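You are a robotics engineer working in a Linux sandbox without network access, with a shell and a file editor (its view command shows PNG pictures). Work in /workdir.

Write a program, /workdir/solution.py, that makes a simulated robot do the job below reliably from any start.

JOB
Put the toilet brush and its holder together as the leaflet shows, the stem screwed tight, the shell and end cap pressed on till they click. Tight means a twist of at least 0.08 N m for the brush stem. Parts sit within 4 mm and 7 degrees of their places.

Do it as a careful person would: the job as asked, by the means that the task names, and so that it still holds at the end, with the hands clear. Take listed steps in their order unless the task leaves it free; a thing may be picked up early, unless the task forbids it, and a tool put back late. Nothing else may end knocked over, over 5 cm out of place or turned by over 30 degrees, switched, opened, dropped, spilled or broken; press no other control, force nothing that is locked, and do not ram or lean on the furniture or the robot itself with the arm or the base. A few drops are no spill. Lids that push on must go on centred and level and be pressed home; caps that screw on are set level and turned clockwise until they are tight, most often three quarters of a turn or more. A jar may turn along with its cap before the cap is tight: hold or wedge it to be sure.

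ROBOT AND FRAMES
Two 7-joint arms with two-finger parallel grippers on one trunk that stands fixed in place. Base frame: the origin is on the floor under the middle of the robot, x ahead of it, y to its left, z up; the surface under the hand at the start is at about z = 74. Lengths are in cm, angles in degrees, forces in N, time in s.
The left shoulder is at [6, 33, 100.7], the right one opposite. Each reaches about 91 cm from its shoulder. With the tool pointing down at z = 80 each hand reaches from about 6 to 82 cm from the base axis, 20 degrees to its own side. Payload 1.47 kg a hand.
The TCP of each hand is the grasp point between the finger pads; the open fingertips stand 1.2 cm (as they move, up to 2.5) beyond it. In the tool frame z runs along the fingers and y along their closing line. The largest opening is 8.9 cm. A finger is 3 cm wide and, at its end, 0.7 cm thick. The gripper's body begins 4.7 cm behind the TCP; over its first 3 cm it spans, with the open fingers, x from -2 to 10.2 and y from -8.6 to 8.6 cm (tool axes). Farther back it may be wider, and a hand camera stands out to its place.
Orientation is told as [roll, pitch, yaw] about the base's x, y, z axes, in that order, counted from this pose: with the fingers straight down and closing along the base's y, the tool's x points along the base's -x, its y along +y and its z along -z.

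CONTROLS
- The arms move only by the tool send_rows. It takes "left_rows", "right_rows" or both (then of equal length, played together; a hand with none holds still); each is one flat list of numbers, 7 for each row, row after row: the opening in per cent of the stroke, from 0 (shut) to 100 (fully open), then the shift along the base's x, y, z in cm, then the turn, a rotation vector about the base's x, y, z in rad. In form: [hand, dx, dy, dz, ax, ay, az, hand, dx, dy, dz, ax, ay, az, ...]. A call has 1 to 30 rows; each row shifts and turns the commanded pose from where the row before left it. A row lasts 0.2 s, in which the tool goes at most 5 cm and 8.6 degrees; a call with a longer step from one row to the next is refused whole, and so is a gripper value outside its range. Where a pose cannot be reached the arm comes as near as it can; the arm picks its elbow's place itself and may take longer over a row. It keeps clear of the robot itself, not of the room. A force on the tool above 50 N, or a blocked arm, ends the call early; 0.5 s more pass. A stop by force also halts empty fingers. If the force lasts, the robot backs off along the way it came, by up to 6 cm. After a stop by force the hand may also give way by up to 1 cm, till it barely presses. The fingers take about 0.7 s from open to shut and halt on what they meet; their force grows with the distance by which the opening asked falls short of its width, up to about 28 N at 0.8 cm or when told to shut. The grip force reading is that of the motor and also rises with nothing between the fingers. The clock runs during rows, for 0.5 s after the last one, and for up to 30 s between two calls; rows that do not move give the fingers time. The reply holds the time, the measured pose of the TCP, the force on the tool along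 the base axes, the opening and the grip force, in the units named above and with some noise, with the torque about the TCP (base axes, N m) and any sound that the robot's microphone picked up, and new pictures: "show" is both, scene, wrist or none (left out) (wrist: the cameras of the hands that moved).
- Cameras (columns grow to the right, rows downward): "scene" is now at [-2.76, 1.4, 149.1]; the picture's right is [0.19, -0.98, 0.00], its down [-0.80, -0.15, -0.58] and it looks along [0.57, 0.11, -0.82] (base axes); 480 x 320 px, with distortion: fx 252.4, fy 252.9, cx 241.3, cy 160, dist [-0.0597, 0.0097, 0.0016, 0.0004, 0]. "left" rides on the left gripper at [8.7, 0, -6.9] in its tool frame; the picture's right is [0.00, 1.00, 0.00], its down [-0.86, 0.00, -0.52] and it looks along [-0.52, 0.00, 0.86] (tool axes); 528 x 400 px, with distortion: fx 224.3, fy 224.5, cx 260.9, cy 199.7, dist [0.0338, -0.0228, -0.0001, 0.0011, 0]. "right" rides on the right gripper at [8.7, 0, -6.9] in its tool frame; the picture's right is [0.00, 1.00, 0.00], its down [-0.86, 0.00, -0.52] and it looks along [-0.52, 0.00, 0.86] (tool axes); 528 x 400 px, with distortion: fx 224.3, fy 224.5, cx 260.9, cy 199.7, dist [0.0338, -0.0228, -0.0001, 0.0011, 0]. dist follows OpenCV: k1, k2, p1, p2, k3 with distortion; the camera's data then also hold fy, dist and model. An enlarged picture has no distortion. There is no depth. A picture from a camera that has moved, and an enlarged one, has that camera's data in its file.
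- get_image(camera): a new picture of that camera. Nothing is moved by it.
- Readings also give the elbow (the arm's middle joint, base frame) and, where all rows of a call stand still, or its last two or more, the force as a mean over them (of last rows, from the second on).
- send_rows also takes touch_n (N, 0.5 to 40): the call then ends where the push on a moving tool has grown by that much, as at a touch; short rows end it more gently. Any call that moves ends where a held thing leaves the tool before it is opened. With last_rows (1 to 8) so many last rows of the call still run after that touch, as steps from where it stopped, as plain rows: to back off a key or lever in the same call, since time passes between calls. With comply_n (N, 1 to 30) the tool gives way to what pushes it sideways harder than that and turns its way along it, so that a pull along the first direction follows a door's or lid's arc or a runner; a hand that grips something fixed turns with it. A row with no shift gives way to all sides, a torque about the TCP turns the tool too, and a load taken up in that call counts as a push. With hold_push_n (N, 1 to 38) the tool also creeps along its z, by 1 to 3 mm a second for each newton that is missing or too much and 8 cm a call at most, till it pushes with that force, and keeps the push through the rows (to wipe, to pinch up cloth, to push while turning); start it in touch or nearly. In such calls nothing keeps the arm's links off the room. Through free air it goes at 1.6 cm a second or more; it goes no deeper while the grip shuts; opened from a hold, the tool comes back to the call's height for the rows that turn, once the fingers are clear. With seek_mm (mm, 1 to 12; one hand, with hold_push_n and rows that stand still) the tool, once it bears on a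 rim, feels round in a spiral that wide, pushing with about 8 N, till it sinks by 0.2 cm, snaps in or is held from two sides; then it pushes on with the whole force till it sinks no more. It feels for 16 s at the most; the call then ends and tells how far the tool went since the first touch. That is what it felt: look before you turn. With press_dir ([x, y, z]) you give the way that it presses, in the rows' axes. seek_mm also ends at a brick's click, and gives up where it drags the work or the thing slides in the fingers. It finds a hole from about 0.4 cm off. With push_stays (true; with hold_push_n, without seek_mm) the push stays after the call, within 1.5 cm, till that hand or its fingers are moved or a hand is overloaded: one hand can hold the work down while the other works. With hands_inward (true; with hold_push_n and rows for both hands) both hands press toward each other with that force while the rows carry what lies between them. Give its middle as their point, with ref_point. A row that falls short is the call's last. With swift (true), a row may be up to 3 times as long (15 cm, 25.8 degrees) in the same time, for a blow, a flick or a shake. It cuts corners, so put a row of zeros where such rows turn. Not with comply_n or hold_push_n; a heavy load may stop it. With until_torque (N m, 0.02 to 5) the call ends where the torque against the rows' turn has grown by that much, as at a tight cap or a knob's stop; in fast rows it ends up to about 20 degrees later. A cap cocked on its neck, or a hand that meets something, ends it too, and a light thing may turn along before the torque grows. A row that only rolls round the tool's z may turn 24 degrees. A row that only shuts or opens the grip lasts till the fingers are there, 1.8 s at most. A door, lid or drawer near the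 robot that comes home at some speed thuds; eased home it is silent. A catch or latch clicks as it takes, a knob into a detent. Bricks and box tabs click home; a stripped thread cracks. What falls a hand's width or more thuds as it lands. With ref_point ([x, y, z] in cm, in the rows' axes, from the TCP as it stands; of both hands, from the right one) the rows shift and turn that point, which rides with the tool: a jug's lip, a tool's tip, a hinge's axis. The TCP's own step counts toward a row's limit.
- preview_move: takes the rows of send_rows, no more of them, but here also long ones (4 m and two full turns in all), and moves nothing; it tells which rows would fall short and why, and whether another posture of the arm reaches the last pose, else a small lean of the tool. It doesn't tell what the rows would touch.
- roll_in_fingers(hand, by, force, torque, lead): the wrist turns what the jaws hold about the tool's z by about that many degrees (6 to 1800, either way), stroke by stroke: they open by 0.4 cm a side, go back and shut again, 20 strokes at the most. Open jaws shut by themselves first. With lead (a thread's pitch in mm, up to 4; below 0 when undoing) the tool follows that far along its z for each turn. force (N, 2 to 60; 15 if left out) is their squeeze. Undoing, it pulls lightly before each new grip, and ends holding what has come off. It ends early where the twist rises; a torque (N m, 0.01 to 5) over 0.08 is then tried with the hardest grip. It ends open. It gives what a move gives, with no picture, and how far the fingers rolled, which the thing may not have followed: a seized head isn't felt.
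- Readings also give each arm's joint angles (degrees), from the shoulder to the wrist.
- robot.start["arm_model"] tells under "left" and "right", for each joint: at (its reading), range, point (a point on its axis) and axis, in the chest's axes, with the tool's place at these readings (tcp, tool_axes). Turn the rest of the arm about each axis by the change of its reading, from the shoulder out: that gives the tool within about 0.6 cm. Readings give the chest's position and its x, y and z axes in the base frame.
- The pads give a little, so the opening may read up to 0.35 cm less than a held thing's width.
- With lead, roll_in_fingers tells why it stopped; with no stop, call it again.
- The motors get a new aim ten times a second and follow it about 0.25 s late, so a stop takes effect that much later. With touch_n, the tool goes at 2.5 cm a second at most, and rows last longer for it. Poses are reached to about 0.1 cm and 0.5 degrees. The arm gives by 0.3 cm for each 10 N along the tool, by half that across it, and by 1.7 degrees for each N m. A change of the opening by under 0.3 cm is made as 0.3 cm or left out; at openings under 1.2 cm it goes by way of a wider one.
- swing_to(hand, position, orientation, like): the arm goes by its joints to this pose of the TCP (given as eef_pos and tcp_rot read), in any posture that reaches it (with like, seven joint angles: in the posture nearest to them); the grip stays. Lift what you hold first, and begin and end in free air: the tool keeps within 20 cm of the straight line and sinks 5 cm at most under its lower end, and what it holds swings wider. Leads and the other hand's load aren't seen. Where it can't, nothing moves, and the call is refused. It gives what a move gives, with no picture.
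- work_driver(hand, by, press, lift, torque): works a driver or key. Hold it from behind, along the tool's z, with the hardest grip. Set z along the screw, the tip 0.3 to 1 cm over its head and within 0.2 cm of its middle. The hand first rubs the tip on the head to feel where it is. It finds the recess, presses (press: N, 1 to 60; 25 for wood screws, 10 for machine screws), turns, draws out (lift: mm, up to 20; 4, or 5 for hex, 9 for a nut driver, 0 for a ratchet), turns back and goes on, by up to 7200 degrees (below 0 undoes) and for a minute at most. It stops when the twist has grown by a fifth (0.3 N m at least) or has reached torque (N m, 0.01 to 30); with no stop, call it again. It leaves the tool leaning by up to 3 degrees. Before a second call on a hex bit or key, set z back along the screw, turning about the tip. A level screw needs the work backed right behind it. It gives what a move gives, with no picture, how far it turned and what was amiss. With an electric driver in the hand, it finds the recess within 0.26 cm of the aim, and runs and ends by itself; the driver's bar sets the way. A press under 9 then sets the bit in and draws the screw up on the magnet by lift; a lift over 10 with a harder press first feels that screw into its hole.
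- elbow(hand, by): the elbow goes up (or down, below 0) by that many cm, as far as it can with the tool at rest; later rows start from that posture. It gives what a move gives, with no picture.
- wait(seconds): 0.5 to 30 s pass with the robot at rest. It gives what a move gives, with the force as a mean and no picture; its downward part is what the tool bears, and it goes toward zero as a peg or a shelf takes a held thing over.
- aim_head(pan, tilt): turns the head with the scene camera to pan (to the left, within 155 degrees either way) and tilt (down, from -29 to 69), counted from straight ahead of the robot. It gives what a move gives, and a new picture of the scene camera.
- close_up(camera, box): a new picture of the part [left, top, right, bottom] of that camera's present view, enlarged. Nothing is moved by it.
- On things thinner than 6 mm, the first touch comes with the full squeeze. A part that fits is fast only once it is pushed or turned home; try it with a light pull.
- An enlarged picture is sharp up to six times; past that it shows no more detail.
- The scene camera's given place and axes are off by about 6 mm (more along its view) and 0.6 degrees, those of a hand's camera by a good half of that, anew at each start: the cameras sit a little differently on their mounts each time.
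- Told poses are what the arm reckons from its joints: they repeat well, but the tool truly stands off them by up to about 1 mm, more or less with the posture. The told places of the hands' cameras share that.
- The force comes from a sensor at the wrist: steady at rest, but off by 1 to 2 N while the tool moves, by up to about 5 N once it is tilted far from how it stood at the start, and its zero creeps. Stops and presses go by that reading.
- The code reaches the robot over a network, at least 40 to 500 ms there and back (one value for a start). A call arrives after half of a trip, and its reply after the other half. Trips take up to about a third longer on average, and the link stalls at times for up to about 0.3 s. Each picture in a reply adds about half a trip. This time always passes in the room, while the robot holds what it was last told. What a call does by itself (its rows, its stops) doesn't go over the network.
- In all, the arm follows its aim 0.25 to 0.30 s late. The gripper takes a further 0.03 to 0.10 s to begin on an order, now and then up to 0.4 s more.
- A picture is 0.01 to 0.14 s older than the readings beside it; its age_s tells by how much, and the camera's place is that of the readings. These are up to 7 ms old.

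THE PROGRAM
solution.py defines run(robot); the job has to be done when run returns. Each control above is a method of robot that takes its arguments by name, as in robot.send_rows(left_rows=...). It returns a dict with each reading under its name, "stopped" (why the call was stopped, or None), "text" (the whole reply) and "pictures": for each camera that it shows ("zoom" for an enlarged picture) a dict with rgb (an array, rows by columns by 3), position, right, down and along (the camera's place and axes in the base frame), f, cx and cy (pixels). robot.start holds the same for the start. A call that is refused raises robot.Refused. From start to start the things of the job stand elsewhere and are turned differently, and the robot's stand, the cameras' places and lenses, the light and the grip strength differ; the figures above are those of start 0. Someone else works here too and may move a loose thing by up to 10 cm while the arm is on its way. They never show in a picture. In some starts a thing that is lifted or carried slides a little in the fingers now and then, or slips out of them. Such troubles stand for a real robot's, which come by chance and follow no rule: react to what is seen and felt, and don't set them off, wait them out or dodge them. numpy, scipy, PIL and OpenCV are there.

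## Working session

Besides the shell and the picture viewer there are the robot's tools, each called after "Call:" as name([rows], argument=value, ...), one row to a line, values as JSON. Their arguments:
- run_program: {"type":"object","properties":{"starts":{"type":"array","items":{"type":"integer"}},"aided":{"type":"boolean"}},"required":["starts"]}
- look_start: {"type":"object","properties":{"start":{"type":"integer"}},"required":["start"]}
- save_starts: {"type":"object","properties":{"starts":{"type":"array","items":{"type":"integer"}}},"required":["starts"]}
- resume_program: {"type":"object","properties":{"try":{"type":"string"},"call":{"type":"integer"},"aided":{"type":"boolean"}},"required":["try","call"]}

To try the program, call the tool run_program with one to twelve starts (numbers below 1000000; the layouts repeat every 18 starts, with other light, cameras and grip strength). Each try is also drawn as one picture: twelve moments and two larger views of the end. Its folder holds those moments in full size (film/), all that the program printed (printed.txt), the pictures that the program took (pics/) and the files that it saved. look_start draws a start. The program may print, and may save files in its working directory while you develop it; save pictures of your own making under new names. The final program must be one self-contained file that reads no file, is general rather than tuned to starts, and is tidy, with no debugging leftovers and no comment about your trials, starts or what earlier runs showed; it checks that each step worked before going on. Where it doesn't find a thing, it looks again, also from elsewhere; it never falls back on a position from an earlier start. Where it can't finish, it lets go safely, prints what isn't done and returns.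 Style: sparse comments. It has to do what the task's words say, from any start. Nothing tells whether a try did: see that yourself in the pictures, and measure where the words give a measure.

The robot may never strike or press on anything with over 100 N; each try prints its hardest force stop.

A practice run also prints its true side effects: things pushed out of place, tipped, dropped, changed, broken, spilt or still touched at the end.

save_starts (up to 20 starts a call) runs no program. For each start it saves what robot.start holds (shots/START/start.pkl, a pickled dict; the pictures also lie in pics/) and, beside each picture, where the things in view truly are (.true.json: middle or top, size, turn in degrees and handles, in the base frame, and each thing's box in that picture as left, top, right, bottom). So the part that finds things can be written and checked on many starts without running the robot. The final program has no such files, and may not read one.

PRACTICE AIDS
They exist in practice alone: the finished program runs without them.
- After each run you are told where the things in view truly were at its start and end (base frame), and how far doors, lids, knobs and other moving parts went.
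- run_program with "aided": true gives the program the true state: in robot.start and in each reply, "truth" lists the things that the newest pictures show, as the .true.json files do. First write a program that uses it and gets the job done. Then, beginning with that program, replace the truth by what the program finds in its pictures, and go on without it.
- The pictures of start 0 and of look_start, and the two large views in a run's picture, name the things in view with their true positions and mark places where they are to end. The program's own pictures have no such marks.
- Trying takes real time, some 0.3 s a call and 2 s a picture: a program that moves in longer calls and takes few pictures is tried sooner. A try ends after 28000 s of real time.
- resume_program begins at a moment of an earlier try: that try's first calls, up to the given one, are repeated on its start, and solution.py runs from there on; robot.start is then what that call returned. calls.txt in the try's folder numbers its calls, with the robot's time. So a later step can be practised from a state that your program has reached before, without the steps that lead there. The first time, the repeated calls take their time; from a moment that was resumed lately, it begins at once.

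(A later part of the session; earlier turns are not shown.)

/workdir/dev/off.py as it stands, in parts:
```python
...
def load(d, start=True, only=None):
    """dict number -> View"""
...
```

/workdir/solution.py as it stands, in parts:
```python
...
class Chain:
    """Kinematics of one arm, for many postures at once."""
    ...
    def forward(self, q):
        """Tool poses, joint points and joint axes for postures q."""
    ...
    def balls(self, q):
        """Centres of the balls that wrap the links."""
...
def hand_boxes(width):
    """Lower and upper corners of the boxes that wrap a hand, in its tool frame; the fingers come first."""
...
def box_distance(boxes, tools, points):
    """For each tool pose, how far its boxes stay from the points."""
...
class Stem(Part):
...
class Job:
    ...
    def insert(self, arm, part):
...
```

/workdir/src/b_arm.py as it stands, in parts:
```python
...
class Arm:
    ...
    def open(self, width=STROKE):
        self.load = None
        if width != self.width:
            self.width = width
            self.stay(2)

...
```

```bash
cd /workdir && cat src/b_arm.py src/bb_grasp.py
```

```text
# ---------------------------------------------------------------- the robot

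class Chain:
    """Kinematics of one arm, for many postures at once."""

    RADII = np.array([7.5, 7.5, 7.5, 7.5, 7, 7, 7, 7, 5, 4.5, 4.5])

    def __init__(self, start, side):
        model = start['arm_model'][side]
        chest = frame(*start['chest axes'], start['chest position'])
        self.zero = np.radians(model['at'])
        self.low, self.high = np.radians(model['range']).T
        self.points = apply(chest, np.array(model['point']))
        self.axes = unit(np.array(model['axis'])) @ chest[:3, :3].T
        self.tool = chest @ frame(*model['tool_axes'], model['tcp'])

    def forward(self, q):
        """Tool poses, joint points and joint axes for postures q."""
        R, p = np.tile(np.eye(3), (len(q), 1, 1)), np.zeros((len(q), 3))
        points, axes = np.zeros((2, len(q), 7, 3))
        for j, (point, axis) in enumerate(zip(self.points, self.axes)):
            points[:, j], axes[:, j] = R @ point + p, R @ axis
            a, K = (q[:, j] - self.zero[j])[:, None, None], np.cross(axis, -np.eye(3))
            R = R @ (np.eye(3) + np.sin(a) * K + (1 - np.cos(a)) * (K @ K))
            p = points[:, j] - R @ point
        T = np.tile(np.eye(4), (len(q), 1, 1))
        T[:, :3, :3], T[:, :3, 3] = R, p
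        return T @ self.tool, points, axes

    def solve(self, goals, q, steps=30):
        """Postures near q for the goals, with costs that are infinite where they fall short."""
        goals = np.array(goals)
        for remaining in range(steps, -1, -1):
            T, points, axes = self.forward(q)
            error = np.c_[(goals[:, :3, 3] - T[:, :3, 3]) / 30, spin(T, goals)]
            if not remaining:
                break
            J = np.concatenate([np.cross(axes, T[:, None, :3, 3] - points) / 30, axes], 2)
            inverse = J @ inv(J.transpose(0, 2, 1) @ J + 0.001 * np.eye(6))
            ease = 0.6 * (np.clip(q, self.low + 0.6, self.high - 0.6) - q) - q * [0, 0, 0.25, 0, 0.05, 0, 0]
            ease *= remaining > 4
            step = ease + (inverse @ (error - (ease[:, None] @ J)[:, 0])[..., None])[..., 0]
            step /= np.maximum(1, np.abs(step).max(1, keepdims=True) / 0.4)
            q = np.clip(q + step, self.low + 0.15, self.high - 0.15)
        room = np.c_[np.minimum(q - self.low, self.high - q), np.abs(q[:, 5]), q[:, 3] - 0.5]
        cost = q ** 2 @ [0.03, 0, 0.5, 0, 0.1, 0, 0.02] + 8 * (np.maximum(0, 0.5 - room) ** 2).sum(1)
        return q, np.where(norm(error, axis=1) < 0.004, cost, np.inf)

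    def reach(self, goals):
        """The best posture for each goal, and its cost."""
        goals = np.array(goals)
        wrists = [(*bend, twist) for bend in ((0, 75), (80, 75), (-80, 75), (0, -50)) for twist in (-120, 0, 120)]
        q = np.radians([[0, 0, 0, 90, *wrist] for wrist in wrists]) * np.ones((len(goals), 1, 1))
        way = goals[:, :3, 3] - 22 * goals[:, :3, 2] - self.points[0]
        q[:, :, 0] = self.axes[0, 2] * np.arctan2(way[:, 1], way[:, 0])[:, None]
        q, cost = self.solve(np.repeat(goals, len(wrists), 0), q.reshape(-1, 7))
        best = cost.reshape(len(goals), -1).argmin(1) + len(wrists) * np.arange(len(goals))
        return q[best], cost[best]

    def stretch(self, tools):
        """About how far the tool poses lie beyond an easy reach."""
        x, y, z = sweep(inv(tools), self.points[:1])[:, 0].T
        return np.hypot(np.hypot(x, y) - 7.6, z + 24.7) - 62.5

    def balls(self, q):
        """Centres of the balls that wrap the links."""
        T, points, axes = self.forward(q)
        shoulder, elbow, wrist = points[:, 0], points[:, 3], points[:, 5]
        forearm = axes[:, 4] * np.sign((self.points[3] - self.points[5]) @ self.axes[4])
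        return np.stack([shoulder + t * (elbow - shoulder) for t in (0.3, 0.65, 1)]
                        + [wrist + t * forearm for t in (28, 21, 14, 7, 0)]
                        + [T[:, :3, 3] - t * T[:, :3, 2] for t in (26, 21, 17)], 1)


def ball_gap(first, second):
    return (norm(first[:, :, None] - second[:, None], axis=3) - Chain.RADII - Chain.RADII[:, None]).min((1, 2))


def tip(width):
    """How far the fingertips stand beyond the TCP."""
    return np.sqrt(5.5 ** 2 - (width / 2 - 0.9) ** 2) - 2.99


def hand_boxes(width):
    """Lower and upper corners of the boxes that wrap a hand, in its tool frame; the fingers come first."""
    y, z = width / 2, tip(width)
    fingers = np.array([[(-1.5, y, z - 3.8), (1.5, y + 0.7, z)],
                        [(-0.8, y + 0.5, z - 4.5), (0.8, y + 1.3, z - 1)],
                        [(-1.2, y + 0.3, z - 7), (1.2, y + 3.2, z - 4.2)]])
    mirrored = np.sort(fingers * [1, -1, 1], 1)
    body = [[(-1.2, -5.4 - 0.73 * y, -10), (1.2, 5.4 + 0.73 * y, z - 6.2)],
            [(-2.1, -5.2, -8), (2.1, 5.2, -4.7)],
            [(-4.5, -5.2, -15), (3.9, 5.2, -7.2)],
            [(2, -2, -12), (11.2, 2, -5.5)]]
    return np.concatenate([np.stack([fingers, mirrored], 1).reshape(-1, 2, 3), body])


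def box_points(boxes, spacing):
    return np.concatenate([lattice(*[np.linspace(a, b, 2 + int((b - a) / spacing)) for a, b in box.T])
                           for box in boxes])


def box_distance(boxes, tools, points):
    """For each tool pose, how far its boxes stay from the points."""
    boxes, points = np.float32(boxes)[..., None], np.float32(points).T
    low, high = boxes[:, 0].min(0) - 4, boxes[:, 1].max(0) + 4
    distances = []
    for T in np.float32(tools):
        local = T[:3, :3].T @ (points - T[:3, 3:])
        local = local[:, ((local > low) & (local < high)).all(0)]
        gap = np.maximum(boxes[:, 0] - local, local - boxes[:, 1])
        distances.append((norm(np.maximum(gap, 0), axis=1) + np.minimum(gap.max(1), 0)).min(initial=4))
    return np.array(distances)


class Figure:
    """The room that an arm takes up at one moment."""

    def __init__(self, arm):
        self.tool, self.boxes = arm.tool, hand_boxes(arm.opening)
        self.balls = arm.chain.balls(arm.joints[None])[0]

    def hides(self, eye, points):
        rays = points - eye
        local = rays @ self.tool[:3, :3] + 1e-9
        corners = self.boxes + [[-0.25], [0.25]] - apply(inv(self.tool), eye)
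        t = corners[..., None] / local.T
        enter, leave = t.min(1).max(1), t.max(1).min(1)
        by_hand = ((enter < leave) & (enter > 0) & (enter < 1)).any(0)
        along = np.clip((self.balls - eye) @ rays.T / (rays ** 2).sum(1), 0, 1)
        passing = norm(along[..., None] * rays + eye - self.balls[:, None], axis=2)
        return by_hand | (passing < Chain.RADII[:, None]).any(0)


class Link:
    """Calls the robot and keeps its newest readings and what it has heard."""

    def __init__(self, robot):
        self.robot, self.readings, self.sounds = robot, dict(robot.start), ''

    def __call__(self, control, **arguments):
        try:
            reply = getattr(self.robot, control)(**arguments)
        except self.robot.Refused as refusal:
            raise Refusal(f'{control} was refused: {refusal}') from refusal
        self.readings.update(reply)
        self.sounds += reply.get('heard', '')
        return reply


class Arm:
    """One arm. With a part as its load, grasp is how it was taken and hold where it now sits in the tool's frame."""

    def __init__(self, link, side):
        self.link, self.side = link, side
        self.chain = Chain(link.readings, side)
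        self.width = STROKE
        self.parked = self.joints
        self.load = self.grasp = self.hold = None

    def reading(self, name):
        return np.array(self.link.readings[f'{self.side}_{name}'])

    @property
    def tool(self):
        rotation = Rotation.from_euler('xyz', self.reading('tcp_rot'), degrees=True)
        return pose(rotation.as_matrix(), self.reading('eef_pos')) @ DOWN

    @property
    def joints(self):
        return np.radians(self.reading('joint angles'))

    @property
    def opening(self):
        return float(self.reading('opening'))

    def act(self, control, **arguments):
        """Tells why the call stopped early, or else gives an empty text."""
        stopped = self.link(control, **arguments)['stopped'] or ''
        if self.load:
            self.load.pose = self.tool @ self.hold
            if self.opening < max(0.15, self.grasp.width - 1.1):
                self.load.pose = None
                self.open(self.opening + 1.2)
                self.slide(shift(4 * Z) @ self.tool)
                raise Setback('it slipped out of the fingers')
        return stopped

    def follow(self, path, **options):
        poses = np.array([self.tool, *path])
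        rows = np.c_[np.full(len(path), 100 * self.width / STROKE),
                     np.diff(poses[:, :3, 3], axis=0), spin(poses[:-1], poses[1:])]
        for chunk in np.array_split(rows, -(-len(rows) // 30)):
            if stopped := self.act('send_rows', **{f'{self.side}_rows': chunk.ravel().tolist()}, **options):
                return stopped
        return ''

    def stay(self, rows, **options):
        return self.follow([self.tool] * rows, **options)

    def slide(self, goal, step=2.0, **options):
        """Goes straight to the goal, and on again where only the grip was in doubt."""
        stopped = ''
        for _ in range(3):
            if distance(self.tool, goal) > 0.03 or angle(self.tool, goal) > 0.2:
                stopped = self.follow(eased(self.tool, goal, step) + [goal], **options)
            if 'left the tool' not in stopped:
                return stopped
            self.stay(3)
        return ''

    def feel(self, goal, force=6):
        """Goes toward the goal till it touches something twice in the same place; tells how far short that is."""
        for _ in range(4):
            before = self.tool
            if not self.slide(goal, 0.45, touch_n=force) or min(distance(self.tool, T) for T in (before, goal)) < 0.4:
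                break
        return distance(self.tool, goal)

    def push(self, force, line, **options):
        """Pushes down the vertical through the pose line, making up for what the arm has given sideways so far."""
        goal = shift((self.tool - line)[2, 3] * Z) @ line
        path = between(self.tool, goal, 0.4) + [goal] * 5
        return self.follow(path, hold_push_n=force, press_dir=[0, 0, -1], **options)

    def swing(self, goal, posture):
        orientation = Rotation.from_matrix((goal @ DOWN @ turn(Y, 0.01))[:3, :3]).as_euler('xyz', degrees=True)
        with contextlib.suppress(Refusal):
            for _ in range(3):
                stopped = self.act('swing_to', hand=self.side, position=goal[:3, 3].tolist(),
                                   orientation=orientation.tolist(), like=np.degrees(posture).tolist())
                if 'left the tool' not in stopped:
                    return stopped
        return self.slide(goal, 3)

    def open(self, width=STROKE):
        self.load = None
        if width != self.width:
            self.width = width
            self.stay(2)

    def shut_on(self, part, grasp):
        self.open(0)
        if not max(0.15, grasp.width - 0.45) < self.opening < grasp.width + 0.45:
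            self.open(grasp.opening)
            raise Setback('the fingers did not get hold of it')
        self.load, self.grasp, self.hold = part, grasp, inv(grasp.tool)
        part.pose = self.tool @ self.hold
        if part.origin is None:
            part.origin = part.middle

    def update_hold(self):
        self.hold = inv(self.tool) @ self.load.pose
        tool = inv(self.hold)
        if distance(tool, self.grasp.tool) > 0.6 or angle(tool, self.grasp.tool) > 8:
            self.grasp = Grasp(tool, self.grasp.width, 0, self.grasp.seats)


# ---------------------------------------------------------------- grasps

class Grasp:
    """A pose of the tool in a part's frame. Only one that seats may put the part in its place."""

    def __init__(self, tool, width, cost, seats):
        self.tool, self.width, self.cost, self.seats = tool, width, cost, seats
        self.opening = min(width + 2.2, STROKE)
        self.approach = [tool @ shift(-gap * Z) for gap in (6, 3, 0)]
        self.raising = []

    def boxes(self, slack=-0.3):
        """The room that the hand takes up, open and shut."""
        return np.r_[hand_boxes(self.width + slack)[:2], hand_boxes(self.opening)]


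class Hook(Grasp):
    """For a lying tube, too wide for the hand: one finger raises its mouth, then both pinch its upper wall."""

    def __init__(self, mouth, length, wall, skew, roll, seats):
        wrist = turn(Y, skew) @ DOWN @ turn(Z, roll)
        super().__init__(mouth @ shift((2.9 - wall / 2) * Y) @ wrist, wall, 0.5 + abs(skew) / 40, seats)
        self.opening = 3.6

        def tool(rise, gap=0, back=0):
            rim = apply(turn(X, -rise, (0, -2.9, -length)), (3 - wall) * Y)
            return mouth @ shift(rim) @ turn(X, -40) @ shift((self.opening / 2 - gap) * Y) @ wrist @ shift(-back * Z)

        self.approach = [tool(0, 0.7, back) for back in (6, 3, 0)]
        self.raising = [tool(rise) for rise in range(0, 34, 3)]


def hooks(mouth, length, wall, seats):
    return [Hook(mouth, length, wall, skew, roll, seats) for skew in range(-54, 55, 18) for roll in (0, 180)]


def pinches(height, width, tilts, yaws=(0,), seats=False, cost=0):
    """Grasps across a part's axis at that height: with the middle of the pads, their end or one of their corners."""
    spots = (0, 1.6, 0), (0, 0.7, 0.3), (0.9, 0.55, 0.8), (-0.9, 0.55, 0.8)
    tilts = sorted({sign * tilt for tilt in tilts for sign in (1, -1)} - {-180})
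    return [Grasp(shift(height * Z) @ turn(Z, yaw) @ turn(Y, tilt) @ DOWN @ shift((across, 0, depth - tip(width))),
                  width, cost + weakness + seats * abs(tilt) / 50, seats)
            for tilt, yaw, (across, depth, weakness) in itertools.product(tilts, yaws, spots)
            if tilt % 180 or not across]


def presses(height, opening, yaws=(0,)):
    """Ways to stand the fingertips on a part's top."""
    return [Grasp(shift((height + tip(opening)) * Z) @ turn(Z, yaw) @ DOWN, opening, 0, False) for yaw in yaws]
```

```bash
cd /workdir && ls -d tries/* 2>/dev/null | tail -12; ls; cat dev/rolls.py; cat dev/mkres.py; cat dev/y1.py; cat mk2.sh
```

```text
am.py
dev
ed.py
last.sh
lay.py
lg.sh
mk.sh
mk2.sh
mont.py
pics
runs
seg.sh
shots
sm.sh
solution.py
src
src_024
src_027
src_038
start0
tr.py
wy.sh
import pickle, sys, glob, re, numpy as np
for d in sorted(sum((glob.glob(f'runs/{a}*') for a in sys.argv[1:]), [])):
    try: L = pickle.load(open(f'{d}/log.pkl', 'rb'))
    except Exception: continue
    txt = {int(m[1]): l for l in open(f'{d}/printed.txt') if (m := re.match(r' #(\d+) t\d+ roll', l))}
    out = []
    for e in L:
        if e[1] != 'roll_in_fingers': continue
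        s = e[2]['hand']; r = e[3]; b = L[e[0] - 2][3]
        T = {t['name']: t for t in r.get('truth', [])}; g, c = T.get('splash guard'), T.get('drip cup')
        if not out: out.append(f"{s[0]} off {(np.array(b[s + '_eef_pos'][:2]) - c['centre'][:2]).round(2) if c else ''} z{b[s + '_eef_pos'][2]:.1f} F{np.round(b[s + '_ft_force'], 0)}")
        m = re.search(r'(\d+) degrees', txt[e[0]])
        out.append(f"{m[1] if m else '?'}/{r['time_s'] - b['time_s']:.0f}s" + ('POP' if g and g['centre'][2] > 87.3 else '') + ('STOP' if 'force' in (e[6] or '') else ''))
    if out: print(d[5:].replace('start', ''), *out)
import pickle, sys, base64
run, call = sys.argv[1], int(sys.argv[2])
st = pickle.load(open(f'/workdir/runs/{run}/start.pkl', 'rb'))
V = [v for v in pickle.load(open(f'/workdir/runs/{run}/vis.pkl', 'rb')) if v['n'] <= call][-1]
blob = base64.b64encode(pickle.dumps(dict(model=st['arm_model'], poses=V['after'], cams=V['cams'], mounted=V['mounted'], clutter=V['clutter'])))
open('/workdir/dev/state.py', 'w').write(f'''
import pickle, base64
STATE = pickle.loads(base64.b64decode({blob!r}))
def restore(robot):
    pics = {{}}
    for side in ('left', 'right'):
        r = robot.get_image(camera=side); pics.update(r['pictures'])
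    robot.start.update(robot.wait(seconds=0.5)); robot.start['pictures'] = pics; robot.start['arm_model'] = STATE['model']
    job = Job(robot); sc = job.scene
    for n, p in STATE['poses'].items(): sc.things[n].pose = p
    for c in sc.cameras.values(): c.error, c.table_tint = STATE['cams'][c.name]
    sc.mounted = [sc.things[n] for n in STATE['mounted']]; sc.clutter = STATE['clutter']
    for t in sc.mounted: t.freedom = MOUNTED
    return job
''')
print(V['n'], V['mounted'])
def run(robot):
    job = restore(robot); sc = job.scene
    sc.things['stem'].pose = None
    try:
        for n in ('stem', 'grip', 'cap'): job.mount(sc.things[n])
    except Setback as e: print('END', e)
    job.withdraw()
cat "$@" dev/log.py dev/tail2.py > solution.py
```

```bash
cd /workdir && python3 dev/rolls.py 03 04 2>&1 | cut -c1-170 | tail -50; grep -n '#29[0-9]\|#3[01][0-9] \|#32[0-5]' runs/043_start1023/printed.txt | cut -c1-420 | head -60
```

```text
031_17 r off [-0.13  0.21] z106.5 F[-0.  1.  1.] ?/18s ?/26s ?/27s ?/24sPOP
032_17 r off [0.28 0.03] z106.2 F[-0.  1.  0.] ?/-30s
037_187 l off [ 0.24 -0.19] z106.4 F[-1.  0.  0.] ?/28s ?/36s ?/24s
037_188 l off [0.08 0.26] z106.6 F[-0. -1.  1.] ?/28s ?/35sPOP ?/15s
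037_189 r off [-0.02 -0.06] z106.4 F[0. 0. 1.] ?/28s ?/39s ?/26s
037_190 l off [-0.14  0.17] z106.3 F[-0.  0.  4.] ?/28s ?/37s ?/25s
037_191 l off [-0.23 -0.22] z106.4 F[0. 0. 1.] ?/28sPOP ?/28s ?/24s
037_193 l off [-0.13 -0.13] z106.5 F[ 0. -0.  1.] ?/28s ?/36s ?/24s
037_195 l off [0.   0.08] z106.5 F[-0. -0.  1.] ?/28s ?/36s ?/23s
038_181 l off [-0.07  0.21] z106.5 F[ 0. -1.  0.] ?/28s ?/38s ?/24s
038_184 l off [ 0.11 -0.14] z106.3 F[-0. -0.  0.] ?/28s ?/37s ?/24s
038_187 l off [-0.03 -0.11] z106.5 F[-0.  0.  0.] ?/28s ?/36s ?/24s
038_190 l off [ 0.01 -0.07] z106.3 F[0. 0. 0.] ?/28s ?/37s ?/24s
038_192 l off [ 0.1  -0.02] z106.3 F[0. 0. 0.] ?/28s ?/37s ?/24s
038_196 r off [-0.01 -0.02] z106.4 F[1. 1. 1.] ?/28s ?/36sPOP ?/15s
038_197 r off [-0.06 -0.13] z106.6 F[ 0. -0.  0.] ?/28s ?/38s ?/25sPOP
040_1010 l off [-0.03  0.  ] z106.5 F[-0.  0.  1.] ?/28s ?/37sPOP ?/15s
040_1012 l off [0.23 0.09] z106.7 F[0. 0. 0.] ?/28s ?/36sPOP ?/14s
042_1010 l off [-0.06 -0.04] z106.6 F[-1.  0.  0.] ?/28s ?/37sPOP ?/14s
043_1017 r off [ 0.15 -0.02] z106.4 F[-0. -0.  0.] ?/28s ?/37s ?/24s
043_1018 l off [ 0.25 -0.4 ] z106.6 F[-0.  0.  1.] ?/28sPOP ?/28s ?/25s
043_1019 l off [ 0.1  -0.17] z106.4 F[0. 1. 5.] ?/28s ?/36s ?/23s
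043_1020 l off [-0.03  0.15] z106.5 F[-0.  0.  1.] ?/29s ?/37s ?/6sSTOP ?/23s
043_1021 l off [-0.19  0.05] z106.4 F[ 1. -0. -0.] ?/28s ?/37s ?/25s
043_1022 r off [-0.09  0.09] z106.5 F[-0.  0.  1.] ?/28s ?/37sPOP ?/15s
043_1023 l off [ 0.05 -0.1 ] z106.5 F[-0. -0.  1.] ?/28s ?/38s ?/26sPOP
043_1024 r off [-0.07 -0.06] z106.4 F[ 0. -0.  0.] ?/29s ?/36sPOP ?/15s
043_1025 r off [0.14 0.18] z106.6 F[-0.  1.  0.] ?/28s ?/38s ?/26s
367: #290 t573 send2 L  [53.97, 23.01, 106.26] [-0.6, -0.7, -146.9] F [0.3, -0.2, 0.0] op 3.17 
368: #291 t576 send7 L  [54.07, 23.03, 111.26] [-0.6, -0.7, -146.9] F [0.2, -0.4, -0.3] op 3.17 
369: #292 t578 swin L  [48.15, 45.72, 114.75] [0.7, -12.5, -106.2] F [0.2, -0.4, -0.2] op 3.17 
370: #293 t580 swin L  [34.05, 60.15, 119.11] [0.3, -24.1, -67.8] F [-0.1, -0.3, -0.5] op 3.17 
371: #294 t584 send7 L  [33.98, 60.19, 113.1] [0.1, -23.7, -67.9] F [0.2, -0.4, -0.3] op 3.17 
372: #295 t585 send2 L  [34.02, 60.2, 113.1] [-0.3, -23.6, -68.0] F [0.2, -0.5, -0.3] op 8.88 
373: #296 pic close_up left
374: #297 pic close_up right
375: #298 pic close_up scene
377: #299 pic close_up left
378: #300 pic close_up right
379: #301 pic close_up scene
382: #302 pic close_up left
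383: #303 pic close_up right
384: #304 pic close_up scene
386: #305 pic close_up left
387: #306 pic close_up right
388: #307 pic close_up scene
390: #308 pic close_up left
391: #309 pic close_up right
392: #310 pic close_up scene
394: #311 pic close_up left
395: #312 pic close_up right
396: #313 pic close_up scene
399: #314 t601 send2 L  [34.02, 60.2, 113.1] [-0.3, -23.6, -68.0] F [0.2, -0.5, -0.4] op 5.21 
400: #315 t604 send8 L  [34.07, 60.23, 125.05] [-0.3, -23.6, -67.9] F [0.4, -0.5, -0.6] op 5.21 
401: #316 t606 swin L  [33.64, 46.58, 136.73] [10.0, 4.7, -124.1] F [0.4, -0.4, -0.5] op 5.21 
402: #317 t608 swin L  [44.64, 38.25, 131.65] [-6.7, 0.1, -177.1] F [0.1, -0.3, -0.4] op 5.21 
403: #318 t610 swin L  [56.57, 18.99, 100.79] [-0.3, -44.9, 123.8] F [-0.2, -0.2, 0.1] op 5.21 
404: #319 t612 send7 L  [56.42, 18.95, 94.97] [-0.4, -44.7, 124.0] F [-0.3, -0.2, 0.3] op 5.21 
405: #320 pic close_up left
406: #321 pic close_up right
407: #322 pic close_up scene
409: #323 t616 send2 L  [56.03, 19.42, 95.1] [1.1, -45.2, 116.9] F [-0.2, -0.2, 0.3] op 5.21 
410: #324 t620 send18 L {'touch_n': 6} [53.96, 23.09, 90.99] [0.6, -44.6, 117.3] F [-0.1, -0.1, 0.4] op 5.21 
411: #325 t622 send2 L  [54.0, 23.08, 91.23] [0.2, -44.5, 117.9] F [0.4, 0.2, 6.2] op 2.45 
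```

```bash
cd /workdir && grep -n '#27[0-9] \|#28[0-9] ' runs/043_start1023/printed.txt | cut -c1-330; grep -n 'roll_in' runs/043_start1023/calls.txt | cut -c1-200; python3 - <<'E'
import pickle
L = pickle.load(open('runs/043_start1023/log.pkl','rb'))
for e in L:
    if e[1]=='roll_in_fingers':
        print(e[0], e[3].get('text','')[:900])
        for t in e[3]['truth']:
            if t['name'] in ('splash guard','drip cup') or 'brush' in t['name']: print('   ', {k:v for k,v in t.items() if k not in ('box',)})
E
```

```text
342: #270 t462 send2 R  [37.19, -35.95, 111.17] [0.3, -23.5, 72.0] F [0.7, 1.2, -0.5] op 8.88 
343: #271 t464 swin L  [54.51, 5.81, 98.81] [27.8, -5.0, 174.1] F [0.2, -0.5, -0.9] op 1.2 
344: #272 t466 swin L  [54.28, 14.47, 104.52] [15.0, -0.3, 166.1] F [0.3, -0.2, -0.5] op 1.2 
345: #273 t468 swin L  [54.09, 22.95, 109.82] [-0.2, 0.0, 162.5] F [0.1, -0.4, -0.7] op 1.2 
346: #274 t470 send2 L  [54.19, 23.05, 109.78] [-0.1, 0.1, 162.6] F [0.3, -0.4, -0.5] op 1.2 
348: #275 pic close_up left
349: #276 pic close_up right
350: #277 pic close_up scene
352: #278 t475 send6 L  [53.98, 23.14, 108.01] [0.6, -0.1, 162.6] F [0.3, -0.2, -0.6] op 1.2 
353: #279 t477 send9 L {'touch_n': 5} [54.01, 23.06, 106.51] [-0.1, 0.1, 162.5] F [0.2, -0.5, 0.6] op 1.2 stopped in row 9 (left hand): the force on the tool changed by as much as was asked; the commanded pose now lies on the row's line, as far along as the tool got
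354: #280 t479 send4 L {'touch_n': 5} [54.05, 23.1, 106.51] [0.0, 0.1, 162.6] F [-0.1, -0.2, 0.9] op 1.2 stopped in row 4 (left hand): the force on the tool changed by as much as was asked; the commanded pose now lies on the row's line, as far along as the tool got
356: #281 t508 roll L {'by': 480, 'lead': 1, 'torque': 0.11} [54.08, 23.05, 106.34] [0.3, 0.3, 42.4] F [0.1, -0.3, 0.0] op 1.87 fingers rolled: 480.0 | strokes: 4
357: #282 pic close_up left
358: #283 pic close_up right
359: #284 pic close_up scene
361: #285 t546 roll L {'by': 480, 'lead': 1, 'torque': 0.11} [54.1, 23.01, 106.26] [1.0, -0.5, 102.1] F [0.0, -0.3, 0.1] op 1.87 fingers rolled: 480.0 | strokes: 4
362: #286 pic close_up left
363: #287 pic close_up right
364: #288 pic close_up scene
366: #289 t572 roll L {'by': 480, 'lead': 1, 'torque': 0.11} [53.96, 23.01, 106.26] [-0.6, -0.7, -146.9] F [0.2, -0.3, 0.1] op 1.87 fingers rolled: 123.0 | strokes: 4 | stopped: the twist at the wrist rose to the torque asked for
281:281 507.5 s roll_in_fingers
285:285 545.6 s roll_in_fingers
289:289 571.7 s roll_in_fingers
281 
    {'name': 'drip cup', 'centre': [54.0, 23.2, 81.7], 'size': [10.0, 5.8, 9.7], 'yaw': -27.0, 'tilt': 0, 'foot_top_z': [76.8, 86.5]}
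    {'name': 'brush head', 'centre': [54.1, 23.1, 84.2], 'size': [5.1, 2.0, 13.9], 'yaw': -29.0, 'tilt': 0, 'foot_top_z': [77.2, 91.1]}
    {'name': 'splash guard', 'centre': [53.9, 23.1, 87.0], 'size': [10.0, 5.8, 2.4], 'yaw': -27.0, 'tilt': 0, 'foot_top_z': [85.8, 88.2]}
    {'name': 'brush stem', 'centre': [54.1, 23.1, 98.4], 'size': [2.2, 2.2, 16.5], 'yaw': -82.0, 'tilt': 0, 'foot_top_z': [90.2, 106.7]}
    {'name': 'brush leaflet', 'centre': [82.2, 25.4, 87.3], 'size': [42.0, 19.3, 26.5], 'yaw': -91.0, 'tilt': 0, 'foot_top_z': [74.0, 100.5]}
    {'name': 'brush parts board', 'centre': [49.4, -5.9, 75.6], 'size': [20.0, 30.0, 3.3], 'yaw': -97.0, 'tilt': 0, 'foot_top_z': [74.0, 77.3]}
285 
    {'name': 'drip cup', 'centre': [53.9, 23.2, 81.7], 'size': [10.0, 5.8, 9.7], 'yaw': -28.0, 'tilt': 0, 'foot_top_z': [76.8, 86.5]}
    {'name': 'brush head', 'centre': [53.9, 23.1, 84.2], 'size': [5.1, 2.0, 13.9], 'yaw': -30.0, 'tilt': 0, 'foot_top_z': [77.2, 91.1]}
    {'name': 'splash guard', 'centre': [53.9, 23.1, 87.0], 'size': [10.0, 5.8, 2.4], 'yaw': -28.0, 'tilt': 0, 'foot_top_z': [85.8, 88.2]}
    {'name': 'brush stem', 'centre': [53.9, 23.1, 98.3], 'size': [2.2, 2.2, 16.5], 'yaw': 158.0, 'tilt': 0, 'foot_top_z': [90.1, 106.6]}
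    {'name': 'brush leaflet', 'centre': [82.2, 25.4, 87.3], 'size': [42.0, 19.3, 26.5], 'yaw': -91.0, 'tilt': 0, 'foot_top_z': [74.0, 100.5]}
    {'name': 'brush parts board', 'centre': [49.4, -5.9, 75.6], 'size': [20.0, 30.0, 3.3], 'yaw': -97.0, 'tilt': 0, 'foot_top_z': [74.0, 77.3]}
289 
    {'name': 'drip cup', 'centre': [53.6, 23.3, 81.7], 'size': [10.0, 5.8, 9.7], 'yaw': -25.0, 'tilt': 0, 'foot_top_z': [76.8, 86.5]}
    {'name': 'brush head', 'centre': [53.6, 23.2, 84.2], 'size': [5.1, 2.0, 13.9], 'yaw': -25.0, 'tilt': 0, 'foot_top_z': [77.2, 91.1]}
    {'name': 'splash guard', 'centre': [53.7, 23.2, 87.7], 'size': [10.0, 5.8, 2.4], 'yaw': 34.0, 'tilt': 0, 'foot_top_z': [86.5, 88.9]}
    {'name': 'brush stem', 'centre': [53.7, 23.2, 98.3], 'size': [2.2, 2.2, 16.5], 'yaw': 47.0, 'tilt': 0, 'foot_top_z': [90.0, 106.5]}
    {'name': 'brush leaflet', 'centre': [82.2, 25.4, 87.3], 'size': [42.0, 19.3, 26.5], 'yaw': -91.0, 'tilt': 0, 'foot_top_z': [74.0, 100.5]}
    {'name': 'brush parts board', 'centre': [49.4, -5.9, 75.6], 'size': [20.0, 30.0, 3.3], 'yaw': -97.0, 'tilt': 0, 'foot_top_z': [74.0, 77.3]}
```

```bash
cd /workdir && cat dev/log.py dev/tail2.py; cat src/c_shape.py | head -60
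```

```text
import pickle, time
np.set_printoptions(precision=2, suppress=True, linewidth=170)
_call = Link.__call__
_LOG = []
def _logged(self, control, **kw):
    r = _call(self, control, **kw)
    pics = {k: {a: b for a, b in v.items() if a != 'rgb'} for k, v in r.get('pictures', {}).items()}
    _LOG.append((len(_LOG) + 1, control, kw, {k: v for k, v in self.readings.items() if k not in ('pictures', 'arm_model', 'text')}, pics, r.get('heard'), r.get('stopped')))
    h = kw.get('hand') or ('left' if 'left_rows' in kw else 'right' if 'right_rows' in kw else None)
    if h:
        keys = ('time_s', 'left_', 'right_', 'chest', 'head pan', 'left joints allow', 'right joints allow')
        n = len(kw.get(h + '_rows', [])) // 7
        print(f' #{len(_LOG)} t{r.get("time_s"):.0f} {control[:4]}{n or ""} {h[0].upper()}', {k: v for k, v in kw.items() if 'rows' not in k and k not in ('hand', 'like', 'position', 'orientation')} or '', r.get(h + '_eef_pos'), r.get(h + '_tcp_rot'), 'F', r.get(h + '_ft_force'), 'op', r.get(h + '_opening'),
              ' | '.join(l for l in r['text'].split('\n') if not l.startswith(keys)))
    else:
        print(f' #{len(_LOG)} pic', control, kw.get('camera'))
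    return r
Link.__call__ = _logged
_VIS = []
_N = dict(foot='holder foot', shell='holder shell', cup='drip cup', head='brush head', guard='splash guard', stem='brush stem', grip='handle grip', cap='end cap', rack='brush parts board', board='holder parts board', leaflet='brush leaflet')
_vinit = View.__init__
def _vi(self, *a): _vinit(self, *a); self.n = len(_LOG)
View.__init__ = _vi
def _desc(sc, t, views):
    if t.pose is None: return f'{t.name} NONE'
    tr = [u for e in _LOG[-3:] for u in e[3].get('truth', []) if u['name'] == _N[t.name]]
    return f'{t.name} {t.middle} l{lean(t.pose):.0f} e{evidence(t, views, sc.found):.2f}/{evidence(t, views, sc.found, True):.2f}' + (f' err{(t.middle - tr[-1]["centre"]).round(1)}' if tr else '')
def _wrap(name):
    f = getattr(Scene, name)
    def g(self, things, views, *a, **k):
        before = {n: t.pose for n, t in self.things.items()}
        r = f(self, things, views, *a, **k); T = things if isinstance(things, list) else [things]
        _VIS.append(dict(fn=name, n=len(_LOG), things=[t.name for t in T], views=[v.n for v in views], before=before, after={n: t.pose for n, t in self.things.items()}, vposes=[v.pose for v in views],
                         cams={c.name: (c.error, c.table_tint) for c in self.cameras.values()}, mounted=[t.name for t in self.mounted], clutter=self.clutter, arm=getattr(a[0], 'side', None) if a else None))
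        print(f'  V{len(_VIS) - 1} {name}', ''.join(v.camera.name[0] for v in views), ' ; '.join(_desc(self, t, views) for t in (T if len(T) < 3 or T[-1] not in self.mounted else [T[0], self.summit])))
        return r
    setattr(Scene, name, g)
_wrap('measure'); _wrap('search')
def _trace(cls, name, show=lambda *a: ''):
    f = getattr(cls, name)
    def g(self, *a, **k):
        print(f'>> {name}', *[getattr(x, 'name', getattr(x, 'side', '')) for x in a])
        r = f(self, *a, **k)
        if s := show(self, r, *a): print(f'<< {name}', s)
        return r
    setattr(cls, name, g)
for _n in ('attempt', 'hand_over', 'insert', 'press', 'screw', 'survey', 'set_down'):
    if hasattr(Job, _n): _trace(Job, _n)
_trace(Job, 'take', lambda j, arm, part, c: f'{arm.side} c{c.grasp.cost:.1f} seats{c.grasp.seats} {c.grasp.tool[:3, 3]} {c.grasp.tool[:3, 2]}')
_insp = Scene.inspect
def _in(self, part, *a):
    r = _insp(self, part, *a)
    if part.reversible and r: print('  flip', part.name, part.pose[:3, 2], round(part.certainty, 3))
    return r
Scene.inspect = _in
_run = run
def run(robot):
    t0 = time.process_time()
    pickle.dump({k: v for k, v in robot.start.items() if k != 'pictures'}, open('start.pkl', 'wb'))
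    try: _run(robot)
    except Exception:
        import traceback; print(traceback.format_exc())
    pickle.dump(_LOG, open('log.pkl', 'wb')); pickle.dump(_VIS, open('vis.pkl', 'wb'))
    print('cpu', round(time.process_time() - t0), 'calls', len(_LOG))
    print(' ' * 2600)


# ---------------------------------------------------------------- models of the things

def ring(a, b, z, power, count=48):
    t = (np.arange(count) + 0.5) * 2 * np.pi / count
    r = (np.abs(np.cos(t)) ** power + np.abs(np.sin(t)) ** power) ** (-1 / power)
    return np.c_[a * r * np.cos(t), b * r * np.sin(t), np.full(count, z)]


def oval(*profile):
    """Rings of the holder's section, each given by its offset from the shell's outside and its height."""
    return [ring(5 + offset, 2.9 + offset, z, 3) for offset, z in profile]


def round_(*profile, count=48):
    return [ring(radius, radius, z, 2, count) for radius, z in profile]


def square(*profile):
    return [ring(a, b, z, 1000, 4) for a, b, z in profile]


class Shape:
    """A solid made of lofts. Each is a closed run of rings: up the outside, then down the inside."""

    def __init__(self, *lofts, spacing=0.2):
        ends, faces, triangles = [], [], []
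        for loft in map(np.array, lofts):
            ahead, aside = np.roll(loft, -1, 0), np.roll(loft, -1, 1)
            across = np.roll(ahead, -1, 1)
            normal = unit(np.cross(aside - ahead, across - loft))
            ends += [(loft, aside), (loft, ahead)]
            faces += [(normal, np.roll(normal, 1, 0)), (normal, np.roll(normal, 1, 1))]
            triangles += [(loft, aside, across), (loft, across, ahead)]
        ends, faces, triangles = (np.concatenate([np.stack(group, 2).reshape(-1, len(group), 3) for group in groups])
                                  for groups in (ends, faces, triangles))
        sides = triangles[:, 1:] - triangles[:, :1]
        areas = norm(np.cross(sides[:, 0], sides[:, 1]), axis=1) / 2
        self.triangles = triangles[areas > 1e-6]

        edges = ends[:, 1] - ends[:, 0]
        run = np.cumsum(norm(edges, axis=1))
        marks = np.arange(spacing / 2, run[-1], spacing)
        edge = np.searchsorted(run, marks)
        self.tangents, self.faces = unit(edges[edge]), faces[edge]
        self.marks = ends[edge, 1] - self.tangents * (run[edge] - marks)[:, None]
        self.sharp = self.faces.prod(1).sum(1) < 0.9

        random = np.random.default_rng(0)
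        chosen = random.choice(len(areas), int(areas.sum() / spacing ** 2), p=areas / areas.sum())
        spread = (random.dirichlet([1, 1, 1], len(chosen))[..., None] * triangles[chosen]).sum(1)
        self.skin = random.permutation(thinned(np.r_[self.marks[self.sharp], spread], 2 * spacing))
        self.tree = cKDTree(self.skin)
        self.box = np.array([self.skin.min(0), self.skin.max(0)])
        self.middle = self.box.mean(0)
        self.radius = norm(self.skin - self.middle, axis=1).max()
        self.step = 0.4 + 0.04 * self.radius

    def edges(self, eye, count):
```

```bash
cd /workdir && cat > dev/x1.py <<'E'
def show(r):
    T = {t['name']: t for t in r.get('truth', [])}
    out = []
    for n in ('drip cup', 'brush head', 'splash guard', 'brush stem'):
        t = T.get(n)
        if t: out.append(f"{n.split()[1]} {t['centre']} y{t['yaw']:.0f} t{t['tilt']}")
    print(f"{r['time_s']:.0f}", r['left_eef_pos'], r['left_tcp_rot'][2], *out, r.get('heard', ''), (r.get('stopped') or '')[:40])
def run(robot):
    for i in range(14):
        r = robot.roll_in_fingers(hand='left', by=90, lead=1, torque=0.11, force=FORCE)
        show(r)
        if r['stopped']: break
    print(' ' * 2600)
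E
(echo "FORCE=15"; cat dev/x1.py) > solution.py
```

```text
(no output)
```

Call:
resume_program(try="043_start1023", call=280, aided=true)

```text
start 1023: the program ran to its end; ended at 671 s after 12 calls; force stops 0; side effects: none; picture: runs/044_start1023/film.png
truly, at the start (base frame, cm): holder foot middle [53.9, 23.2, 74.9], turned -26.0 degrees; drip cup middle [52.0, 50.7, 79.6], turned -41.0 degrees; brush head middle [78.3, -4.0, 80.9], turned 86.0 degrees; splash guard middle [48.3, 36.1, 75.2], turned -2.0 degrees; handle grip middle [38.5, -7.1, 79.0], turned -24.0 degrees; holder shell middle [69.1, 57.1, 77.1], turned -173.0 degrees; brush stem middle [58.7, -12.6, 83.0], turned -97.0 degrees; end cap middle [62.7, 10.1, 75.0], turned 77.0 degrees; brush parts board middle [49.4, -5.9, 75.6], turned -97.0 degrees; brush leaflet middle [82.2, 25.4, 87.3], turned -91.0 degrees; cistern block box middle [66.0, -28.5, 78.1], turned -86.0 degrees; holder parts board middle [49.9, 52.7, 74.5], turned -95.0 degrees; cistern block box middle [75.0, -28.0, 78.1], turned -96.0 degrees
truly, at the end (base frame, cm): holder foot middle [53.9, 23.2, 74.9], turned -27.0 degrees; drip cup middle [53.9, 23.2, 81.7], turned -29.0 degrees; brush head middle [53.8, 23.2, 84.2], turned -29.0 degrees; splash guard middle [53.8, 23.2, 87.0], turned -29.0 degrees; handle grip middle [38.5, -7.1, 79.0], turned -24.0 degrees; holder shell middle [53.9, 23.2, 80.1], turned -27.0 degrees; brush stem middle [53.8, 23.2, 98.3], turned 38.0 degrees; end cap middle [62.7, 10.1, 75.0], turned 77.0 degrees; brush leaflet middle [82.2, 25.4, 87.3], turned -91.0 degrees; brush parts board middle [49.4, -5.9, 75.6], turned -97.0 degrees; holder parts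 board middle [49.9, 52.7, 74.5], turned -95.0 degrees; cistern block box middle [66.0, -28.5, 78.1], turned -86.0 degrees; yellow display tray left front ear middle [61.1, -43.9, 74.1], turned to 0.0 degrees (shut 90.0, open 0.0)
truly, parts that move: yellow display tray left front ear turns from 90 (shut) to 0 (open) degrees: 0 at the start, 0 to 0 on the way, 0 at the end; yellow display tray left inner wall turns from 90 (shut) to 0 (open) degrees: 0 at the start, 0 to 0 on the way, 0 at the end; yellow display tray left wall top turns from 90 (shut) to 0 (open) degrees: 0 at the start, 0 to 0 on the way, 0 at the end; yellow display tray left outer wall turns from 90 (shut) to 0 (open) degrees: 0 at the start, 0 to 0 on the way, 0 at the end; yellow display tray left back ear turns from 90 (shut) to 0 (open) degrees: 0 at the start, 0 to 0 on the way, 0 at the end; yellow display tray front wall turns from 90 (shut) to 0 (open) degrees: 0 at the start, 0 to 0 on the way, 0 at the end
```

```bash
cd /workdir && cat src/*.py > solution.py && cut -c1-260 runs/044_start1023/printed.txt | head -16
```

```text
486 [54.0, 23.15, 106.48] 72.7 cup [54.0, 23.2, 81.7] y-26 t0 head [54.0, 23.2, 84.2] y-28 t0 guard [53.9, 23.1, 87.0] y-26 t0 stem [54.0, 23.2, 98.5] y-52 t0  
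500 [54.03, 23.12, 106.44] 42.5 cup [54.0, 23.2, 81.7] y-26 t0 head [54.0, 23.1, 84.2] y-28 t0 guard [53.9, 23.1, 87.0] y-26 t0 stem [54.0, 23.2, 98.5] y-142 t0  
513 [54.05, 23.11, 106.39] 12.4 cup [54.0, 23.2, 81.7] y-26 t0 head [54.0, 23.1, 84.2] y-28 t0 guard [53.9, 23.1, 87.0] y-26 t0 stem [54.0, 23.1, 98.5] y128 t0  
533 [54.08, 23.17, 106.33] 42.5 cup [54.0, 23.2, 81.7] y-26 t0 head [54.0, 23.1, 84.2] y-28 t0 guard [53.9, 23.1, 87.0] y-26 t0 stem [54.0, 23.1, 98.5] y38 t0  
546 [54.1, 23.09, 106.3] 12.5 cup [54.0, 23.2, 81.7] y-26 t0 head [54.0, 23.1, 84.2] y-28 t0 guard [53.9, 23.1, 87.0] y-26 t0 stem [54.0, 23.1, 98.4] y-52 t0  
566 [54.1, 23.08, 106.26] 42.7 cup [54.0, 23.2, 81.7] y-26 t0 head [54.0, 23.1, 84.2] y-28 t0 guard [53.9, 23.1, 87.0] y-26 t0 stem [54.0, 23.1, 98.4] y-142 t0  
579 [54.09, 23.06, 106.2] 12.7 cup [54.0, 23.2, 81.7] y-26 t0 head [54.0, 23.1, 84.2] y-28 t0 guard [53.9, 23.1, 87.0] y-26 t0 stem [54.0, 23.1, 98.4] y129 t0  
599 [54.12, 23.09, 106.21] 42.6 cup [54.0, 23.2, 81.7] y-26 t0 head [54.0, 23.1, 84.2] y-28 t0 guard [53.9, 23.1, 87.0] y-26 t0 stem [54.0, 23.1, 98.4] y39 t0  
612 [54.01, 23.07, 106.2] 12.8 cup [53.9, 23.2, 81.7] y-28 t0 head [53.9, 23.2, 84.2] y-30 t0 guard [53.9, 23.1, 87.0] y-28 t0 stem [53.9, 23.2, 98.3] y-51 t0  
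631 [53.96, 23.09, 106.15] 42.6 cup [53.9, 23.2, 81.7] y-28 t0 head [53.9, 23.2, 84.2] y-31 t0 guard [53.8, 23.2, 87.0] y-28 t0 stem [53.9, 23.2, 98.3] y-141 t0  
644 [53.99, 23.11, 106.15] 12.7 cup [53.8, 23.2, 81.7] y-29 t0 head [53.8, 23.2, 84.2] y-31 t0 guard [53.8, 23.2, 87.0] y-29 t0 stem [53.8, 23.2, 98.3] y129 t0  
671 [53.93, 23.05, 106.09] 42.4 cup [53.9, 23.2, 81.7] y-29 t0 head [53.8, 23.2, 84.2] y-29 t0 guard [53.8, 23.2, 87.0] y-29 t0 stem [53.8, 23.2, 98.3] y38 t0  the twist at the wrist rose to the torqu
                                                                                                                                                                                                                                                                    
```

```bash
cd /workdir && cat > dev/legs.py <<'E'
import pickle, sys, numpy as np
sys.path.insert(0, '/workdir')
from solution import *
np.set_printoptions(precision=1, suppress=True, linewidth=190)
for run in sys.argv[1:]:
    st = pickle.load(open(f'runs/{run}/start.pkl', 'rb')); L = pickle.load(open(f'runs/{run}/log.pkl', 'rb'))
    rolls = [e[0] for e in L if e[1] == 'roll_in_fingers']
    last = None; stem = Stem()
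    for e in L[rolls[0]:rolls[-1] + 60]:
        T = {t['name']: t for t in e[3].get('truth', [])}.get('brush stem')
        if not T: continue
        c = np.array(T['centre'])
        if last is not None and norm(c - last) > 0.5 and e[1] in ('swing_to', 'send_rows'):
            side = e[2].get('hand') or ('left' if 'left_rows' in e[2] else 'right')
            ch = Chain(st, side); q0, q1 = (np.radians(x[3][side + '_joint angles']) for x in (L[e[0] - 2], e))
            q = q0 + np.linspace(0, 1, 21)[:, None] * (q1 - q0); tools = ch.forward(q)[0]
            pts = stem.shape.skin - stem.shape.middle + last
            print(run, e[0], e[1], side, 'moved', c - last, 'tilt', T['tilt'], 'from', L[e[0] - 2][3][side + '_eef_pos'], 'to', e[3][side + '_eef_pos'], e[3][side + '_tcp_rot'])
            print(' dq', np.degrees(q1 - q0), 'like err', np.degrees(q1) - e[2].get('like', np.degrees(q1)))
            B = hand_boxes(e[3][side + '_opening'])
            g = np.array([box_distance(b[None], tools, pts) for b in B])
            print(' hand', g.min(0), g.argmin(0))
            b = ch.balls(q); d = cKDTree(pts).query(b)[0] - Chain.RADII
            print(' link', d.min(1), d.argmin(1))
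        last = c
E
python3 dev/legs.py 043_start1023 043_start1018 043_start1022 2>&1 | cut -c1-230 | head -50
```

```text
043_start1023 318 swing_to left moved [ 0.1  2.9 -0.1] tilt 8 from [44.64, 38.25, 131.65] to [56.57, 18.99, 100.79] [-0.3, -44.9, 123.8]
 dq [ 25.9  45.1   2.9  -7.9 -16.7   0.8 -34. ] like err [-0.4 -0.1  1.2  0.2 -0.8 -0.   0.4]
 hand [ 4.   4.   4.   4.   4.   4.   4.   4.   4.   4.   4.   4.   4.   3.   1.4  0.3 -0.   0.7  1.3  2.2  3. ] [0 0 0 0 0 0 0 0 0 0 0 0 0 0 0 0 0 0 0 0 0]
 link [37.  36.3 35.5 34.7 33.  31.2 29.3 27.5 25.7 24.  22.3 20.7 19.1 17.7 16.4 15.2 14.3 13.6 13.2 13.  13.2] [ 1  1  1  1 10 10 10 10 10 10 10 10 10 10 10 10 10 10 10 10 10]
043_start1023 325 send_rows left moved [-0.9  0.2  0.1] tilt 9 from [53.96, 23.09, 90.99] to [54.0, 23.08, 91.23] [0.2, -44.5, 117.9]
 dq [ 0.  -0.1 -0.1 -0.3  0.1  0.2  0.2] like err [0. 0. 0. 0. 0. 0. 0.]
 hand [-0.3 -0.3 -0.3 -0.3 -0.3 -0.3 -0.3 -0.3 -0.3 -0.3 -0.3 -0.3 -0.3 -0.3 -0.3 -0.3 -0.3 -0.3 -0.3 -0.3 -0.3] [1 1 1 1 1 1 1 1 1 1 1 1 1 1 1 1 1 1 1 1 1]
 link [9.5 9.5 9.5 9.5 9.5 9.5 9.5 9.5 9.5 9.5 9.5 9.5 9.5 9.5 9.5 9.5 9.5 9.5 9.5 9.5 9.5] [10 10 10 10 10 10 10 10 10 10 10 10 10 10 10 10 10 10 10 10 10]
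043_start1018 311 swing_to left moved [1.6 0.2 0. ] tilt 4 from [42.99, 33.5, 131.51] to [52.35, 4.31, 100.78] [-0.3, -45.1, 93.3]
 dq [ 35.2  52.2   0.8 -15.  -17.4   0.2 -37.4] like err [-0.5 -0.2  1.   0.4 -0.4  0.   0.5]
 hand [4.  4.  4.  4.  4.  4.  4.  4.  4.  4.  4.  4.  4.  4.  3.  1.1 0.  0.6 1.2 1.9 2.9] [0 0 0 0 0 0 0 0 0 0 0 0 0 0 0 0 0 0 0 0 1]
 link [43.3 41.3 39.2 37.2 35.1 32.9 30.8 28.7 26.6 24.5 22.4 20.5 18.6 16.9 15.4 14.  13.  12.4 12.2 12.4 13.1] [ 0 10 10 10 10 10 10 10 10 10 10 10 10 10 10 10 10 10 10 10 10]
043_start1018 321 send_rows left moved [-1.7 -0.3  0. ] tilt 0 from [52.38, 8.8, 90.55] to [52.38, 8.81, 90.55] [0.3, -44.9, 53.1]
 dq [0.  0.  0.  0.1 0.  0.  0. ] like err [0. 0. 0. 0. 0. 0. 0.]
 hand [1.1 1.1 1.1 1.1 1.1 1.1 1.1 1.1 1.1 1.1 1.1 1.1 1.1 1.1 1.1 1.1 1.1 1.1 1.1 1.1 1.1] [1 1 1 1 1 1 1 1 1 1 1 1 1 1 1 1 1 1 1 1 1]
 link [8.3 8.3 8.3 8.3 8.3 8.3 8.3 8.3 8.3 8.3 8.3 8.3 8.3 8.3 8.3 8.3 8.3 8.3 8.3 8.3 8.3] [10 10 10 10 10 10 10 10 10 10 10 10 10 10 10 10 10 10 10 10 10]
043_start1022 290 send_rows left moved [-1.  -0.1  0. ] tilt 3 from [51.91, 6.03, 90.77] to [51.9, 6.01, 90.78] [-0.3, -45.2, 79.3]
 dq [0. 0. 0. 0. 0. 0. 0.] like err [0. 0. 0. 0. 0. 0. 0.]
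 hand [0.3 0.3 0.3 0.3 0.3 0.3 0.3 0.3 0.3 0.3 0.3 0.3 0.3 0.3 0.3 0.3 0.3 0.3 0.3 0.3 0.3] [1 1 1 1 1 1 1 1 1 1 1 1 1 1 1 1 1 1 1 1 1]
 link [7.5 7.5 7.5 7.5 7.5 7.5 7.5 7.5 7.5 7.5 7.5 7.5 7.5 7.5 7.5 7.5 7.5 7.5 7.5 7.5 7.5] [10 10 10 10 10 10 10 10 10 10 10 10 10 10 10 10 10 10 10 10 10]
043_start1022 323 send_rows left moved [-0.5 -0.1  0. ] tilt 3 from [52.89, 7.18, 90.37] to [52.28, 7.13, 90.67] [-0.3, -45.0, -125.3]
 dq [  1.9 -10.7  -1.4  14.1   1.8 -13.1   0.4] like err [0. 0. 0. 0. 0. 0. 0.]
 hand [0.2 0.2 0.2 0.2 0.2 0.2 0.2 0.2 0.2 0.2 0.2 0.3 0.3 0.3 0.3 0.4 0.4 0.5 0.5 0.6 0.6] [1 1 1 1 1 1 1 1 1 1 1 1 1 1 1 1 1 1 1 1 1]
 link [9.4 9.3 9.2 9.1 9.  8.9 8.8 8.7 8.6 8.6 8.5 8.4 8.3 8.2 8.1 8.1 8.  7.9 7.8 7.8 7.7] [10 10 10 10 10 10 10 10 10 10 10 10 10 10 10 10 10 10 10 10 10]
043_start1022 325 send_rows left moved [0.7 0.1 0. ] tilt 0 from [52.29, 7.1, 90.63] to [52.3, 7.08, 90.64] [-0.3, -45.1, -125.4]
 dq [0. 0. 0. 0. 0. 0. 0.] like err [0. 0. 0. 0. 0. 0. 0.]
 hand [1.6 1.6 1.6 1.6 1.6 1.6 1.6 1.6 1.6 1.6 1.6 1.6 1.6 1.6 1.6 1.6 1.6 1.6 1.6 1.6 1.6] [1 1 1 1 1 1 1 1 1 1 1 1 1 1 1 1 1 1 1 1 1]
 link [7.8 7.8 7.8 7.8 7.8 7.8 7.8 7.8 7.8 7.8 7.8 7.8 7.8 7.8 7.8 7.8 7.8 7.8 7.8 7.8 7.8] [10 10 10 10 10 10 10 10 10 10 10 10 10 10 10 10 10 10 10 10 10]
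```

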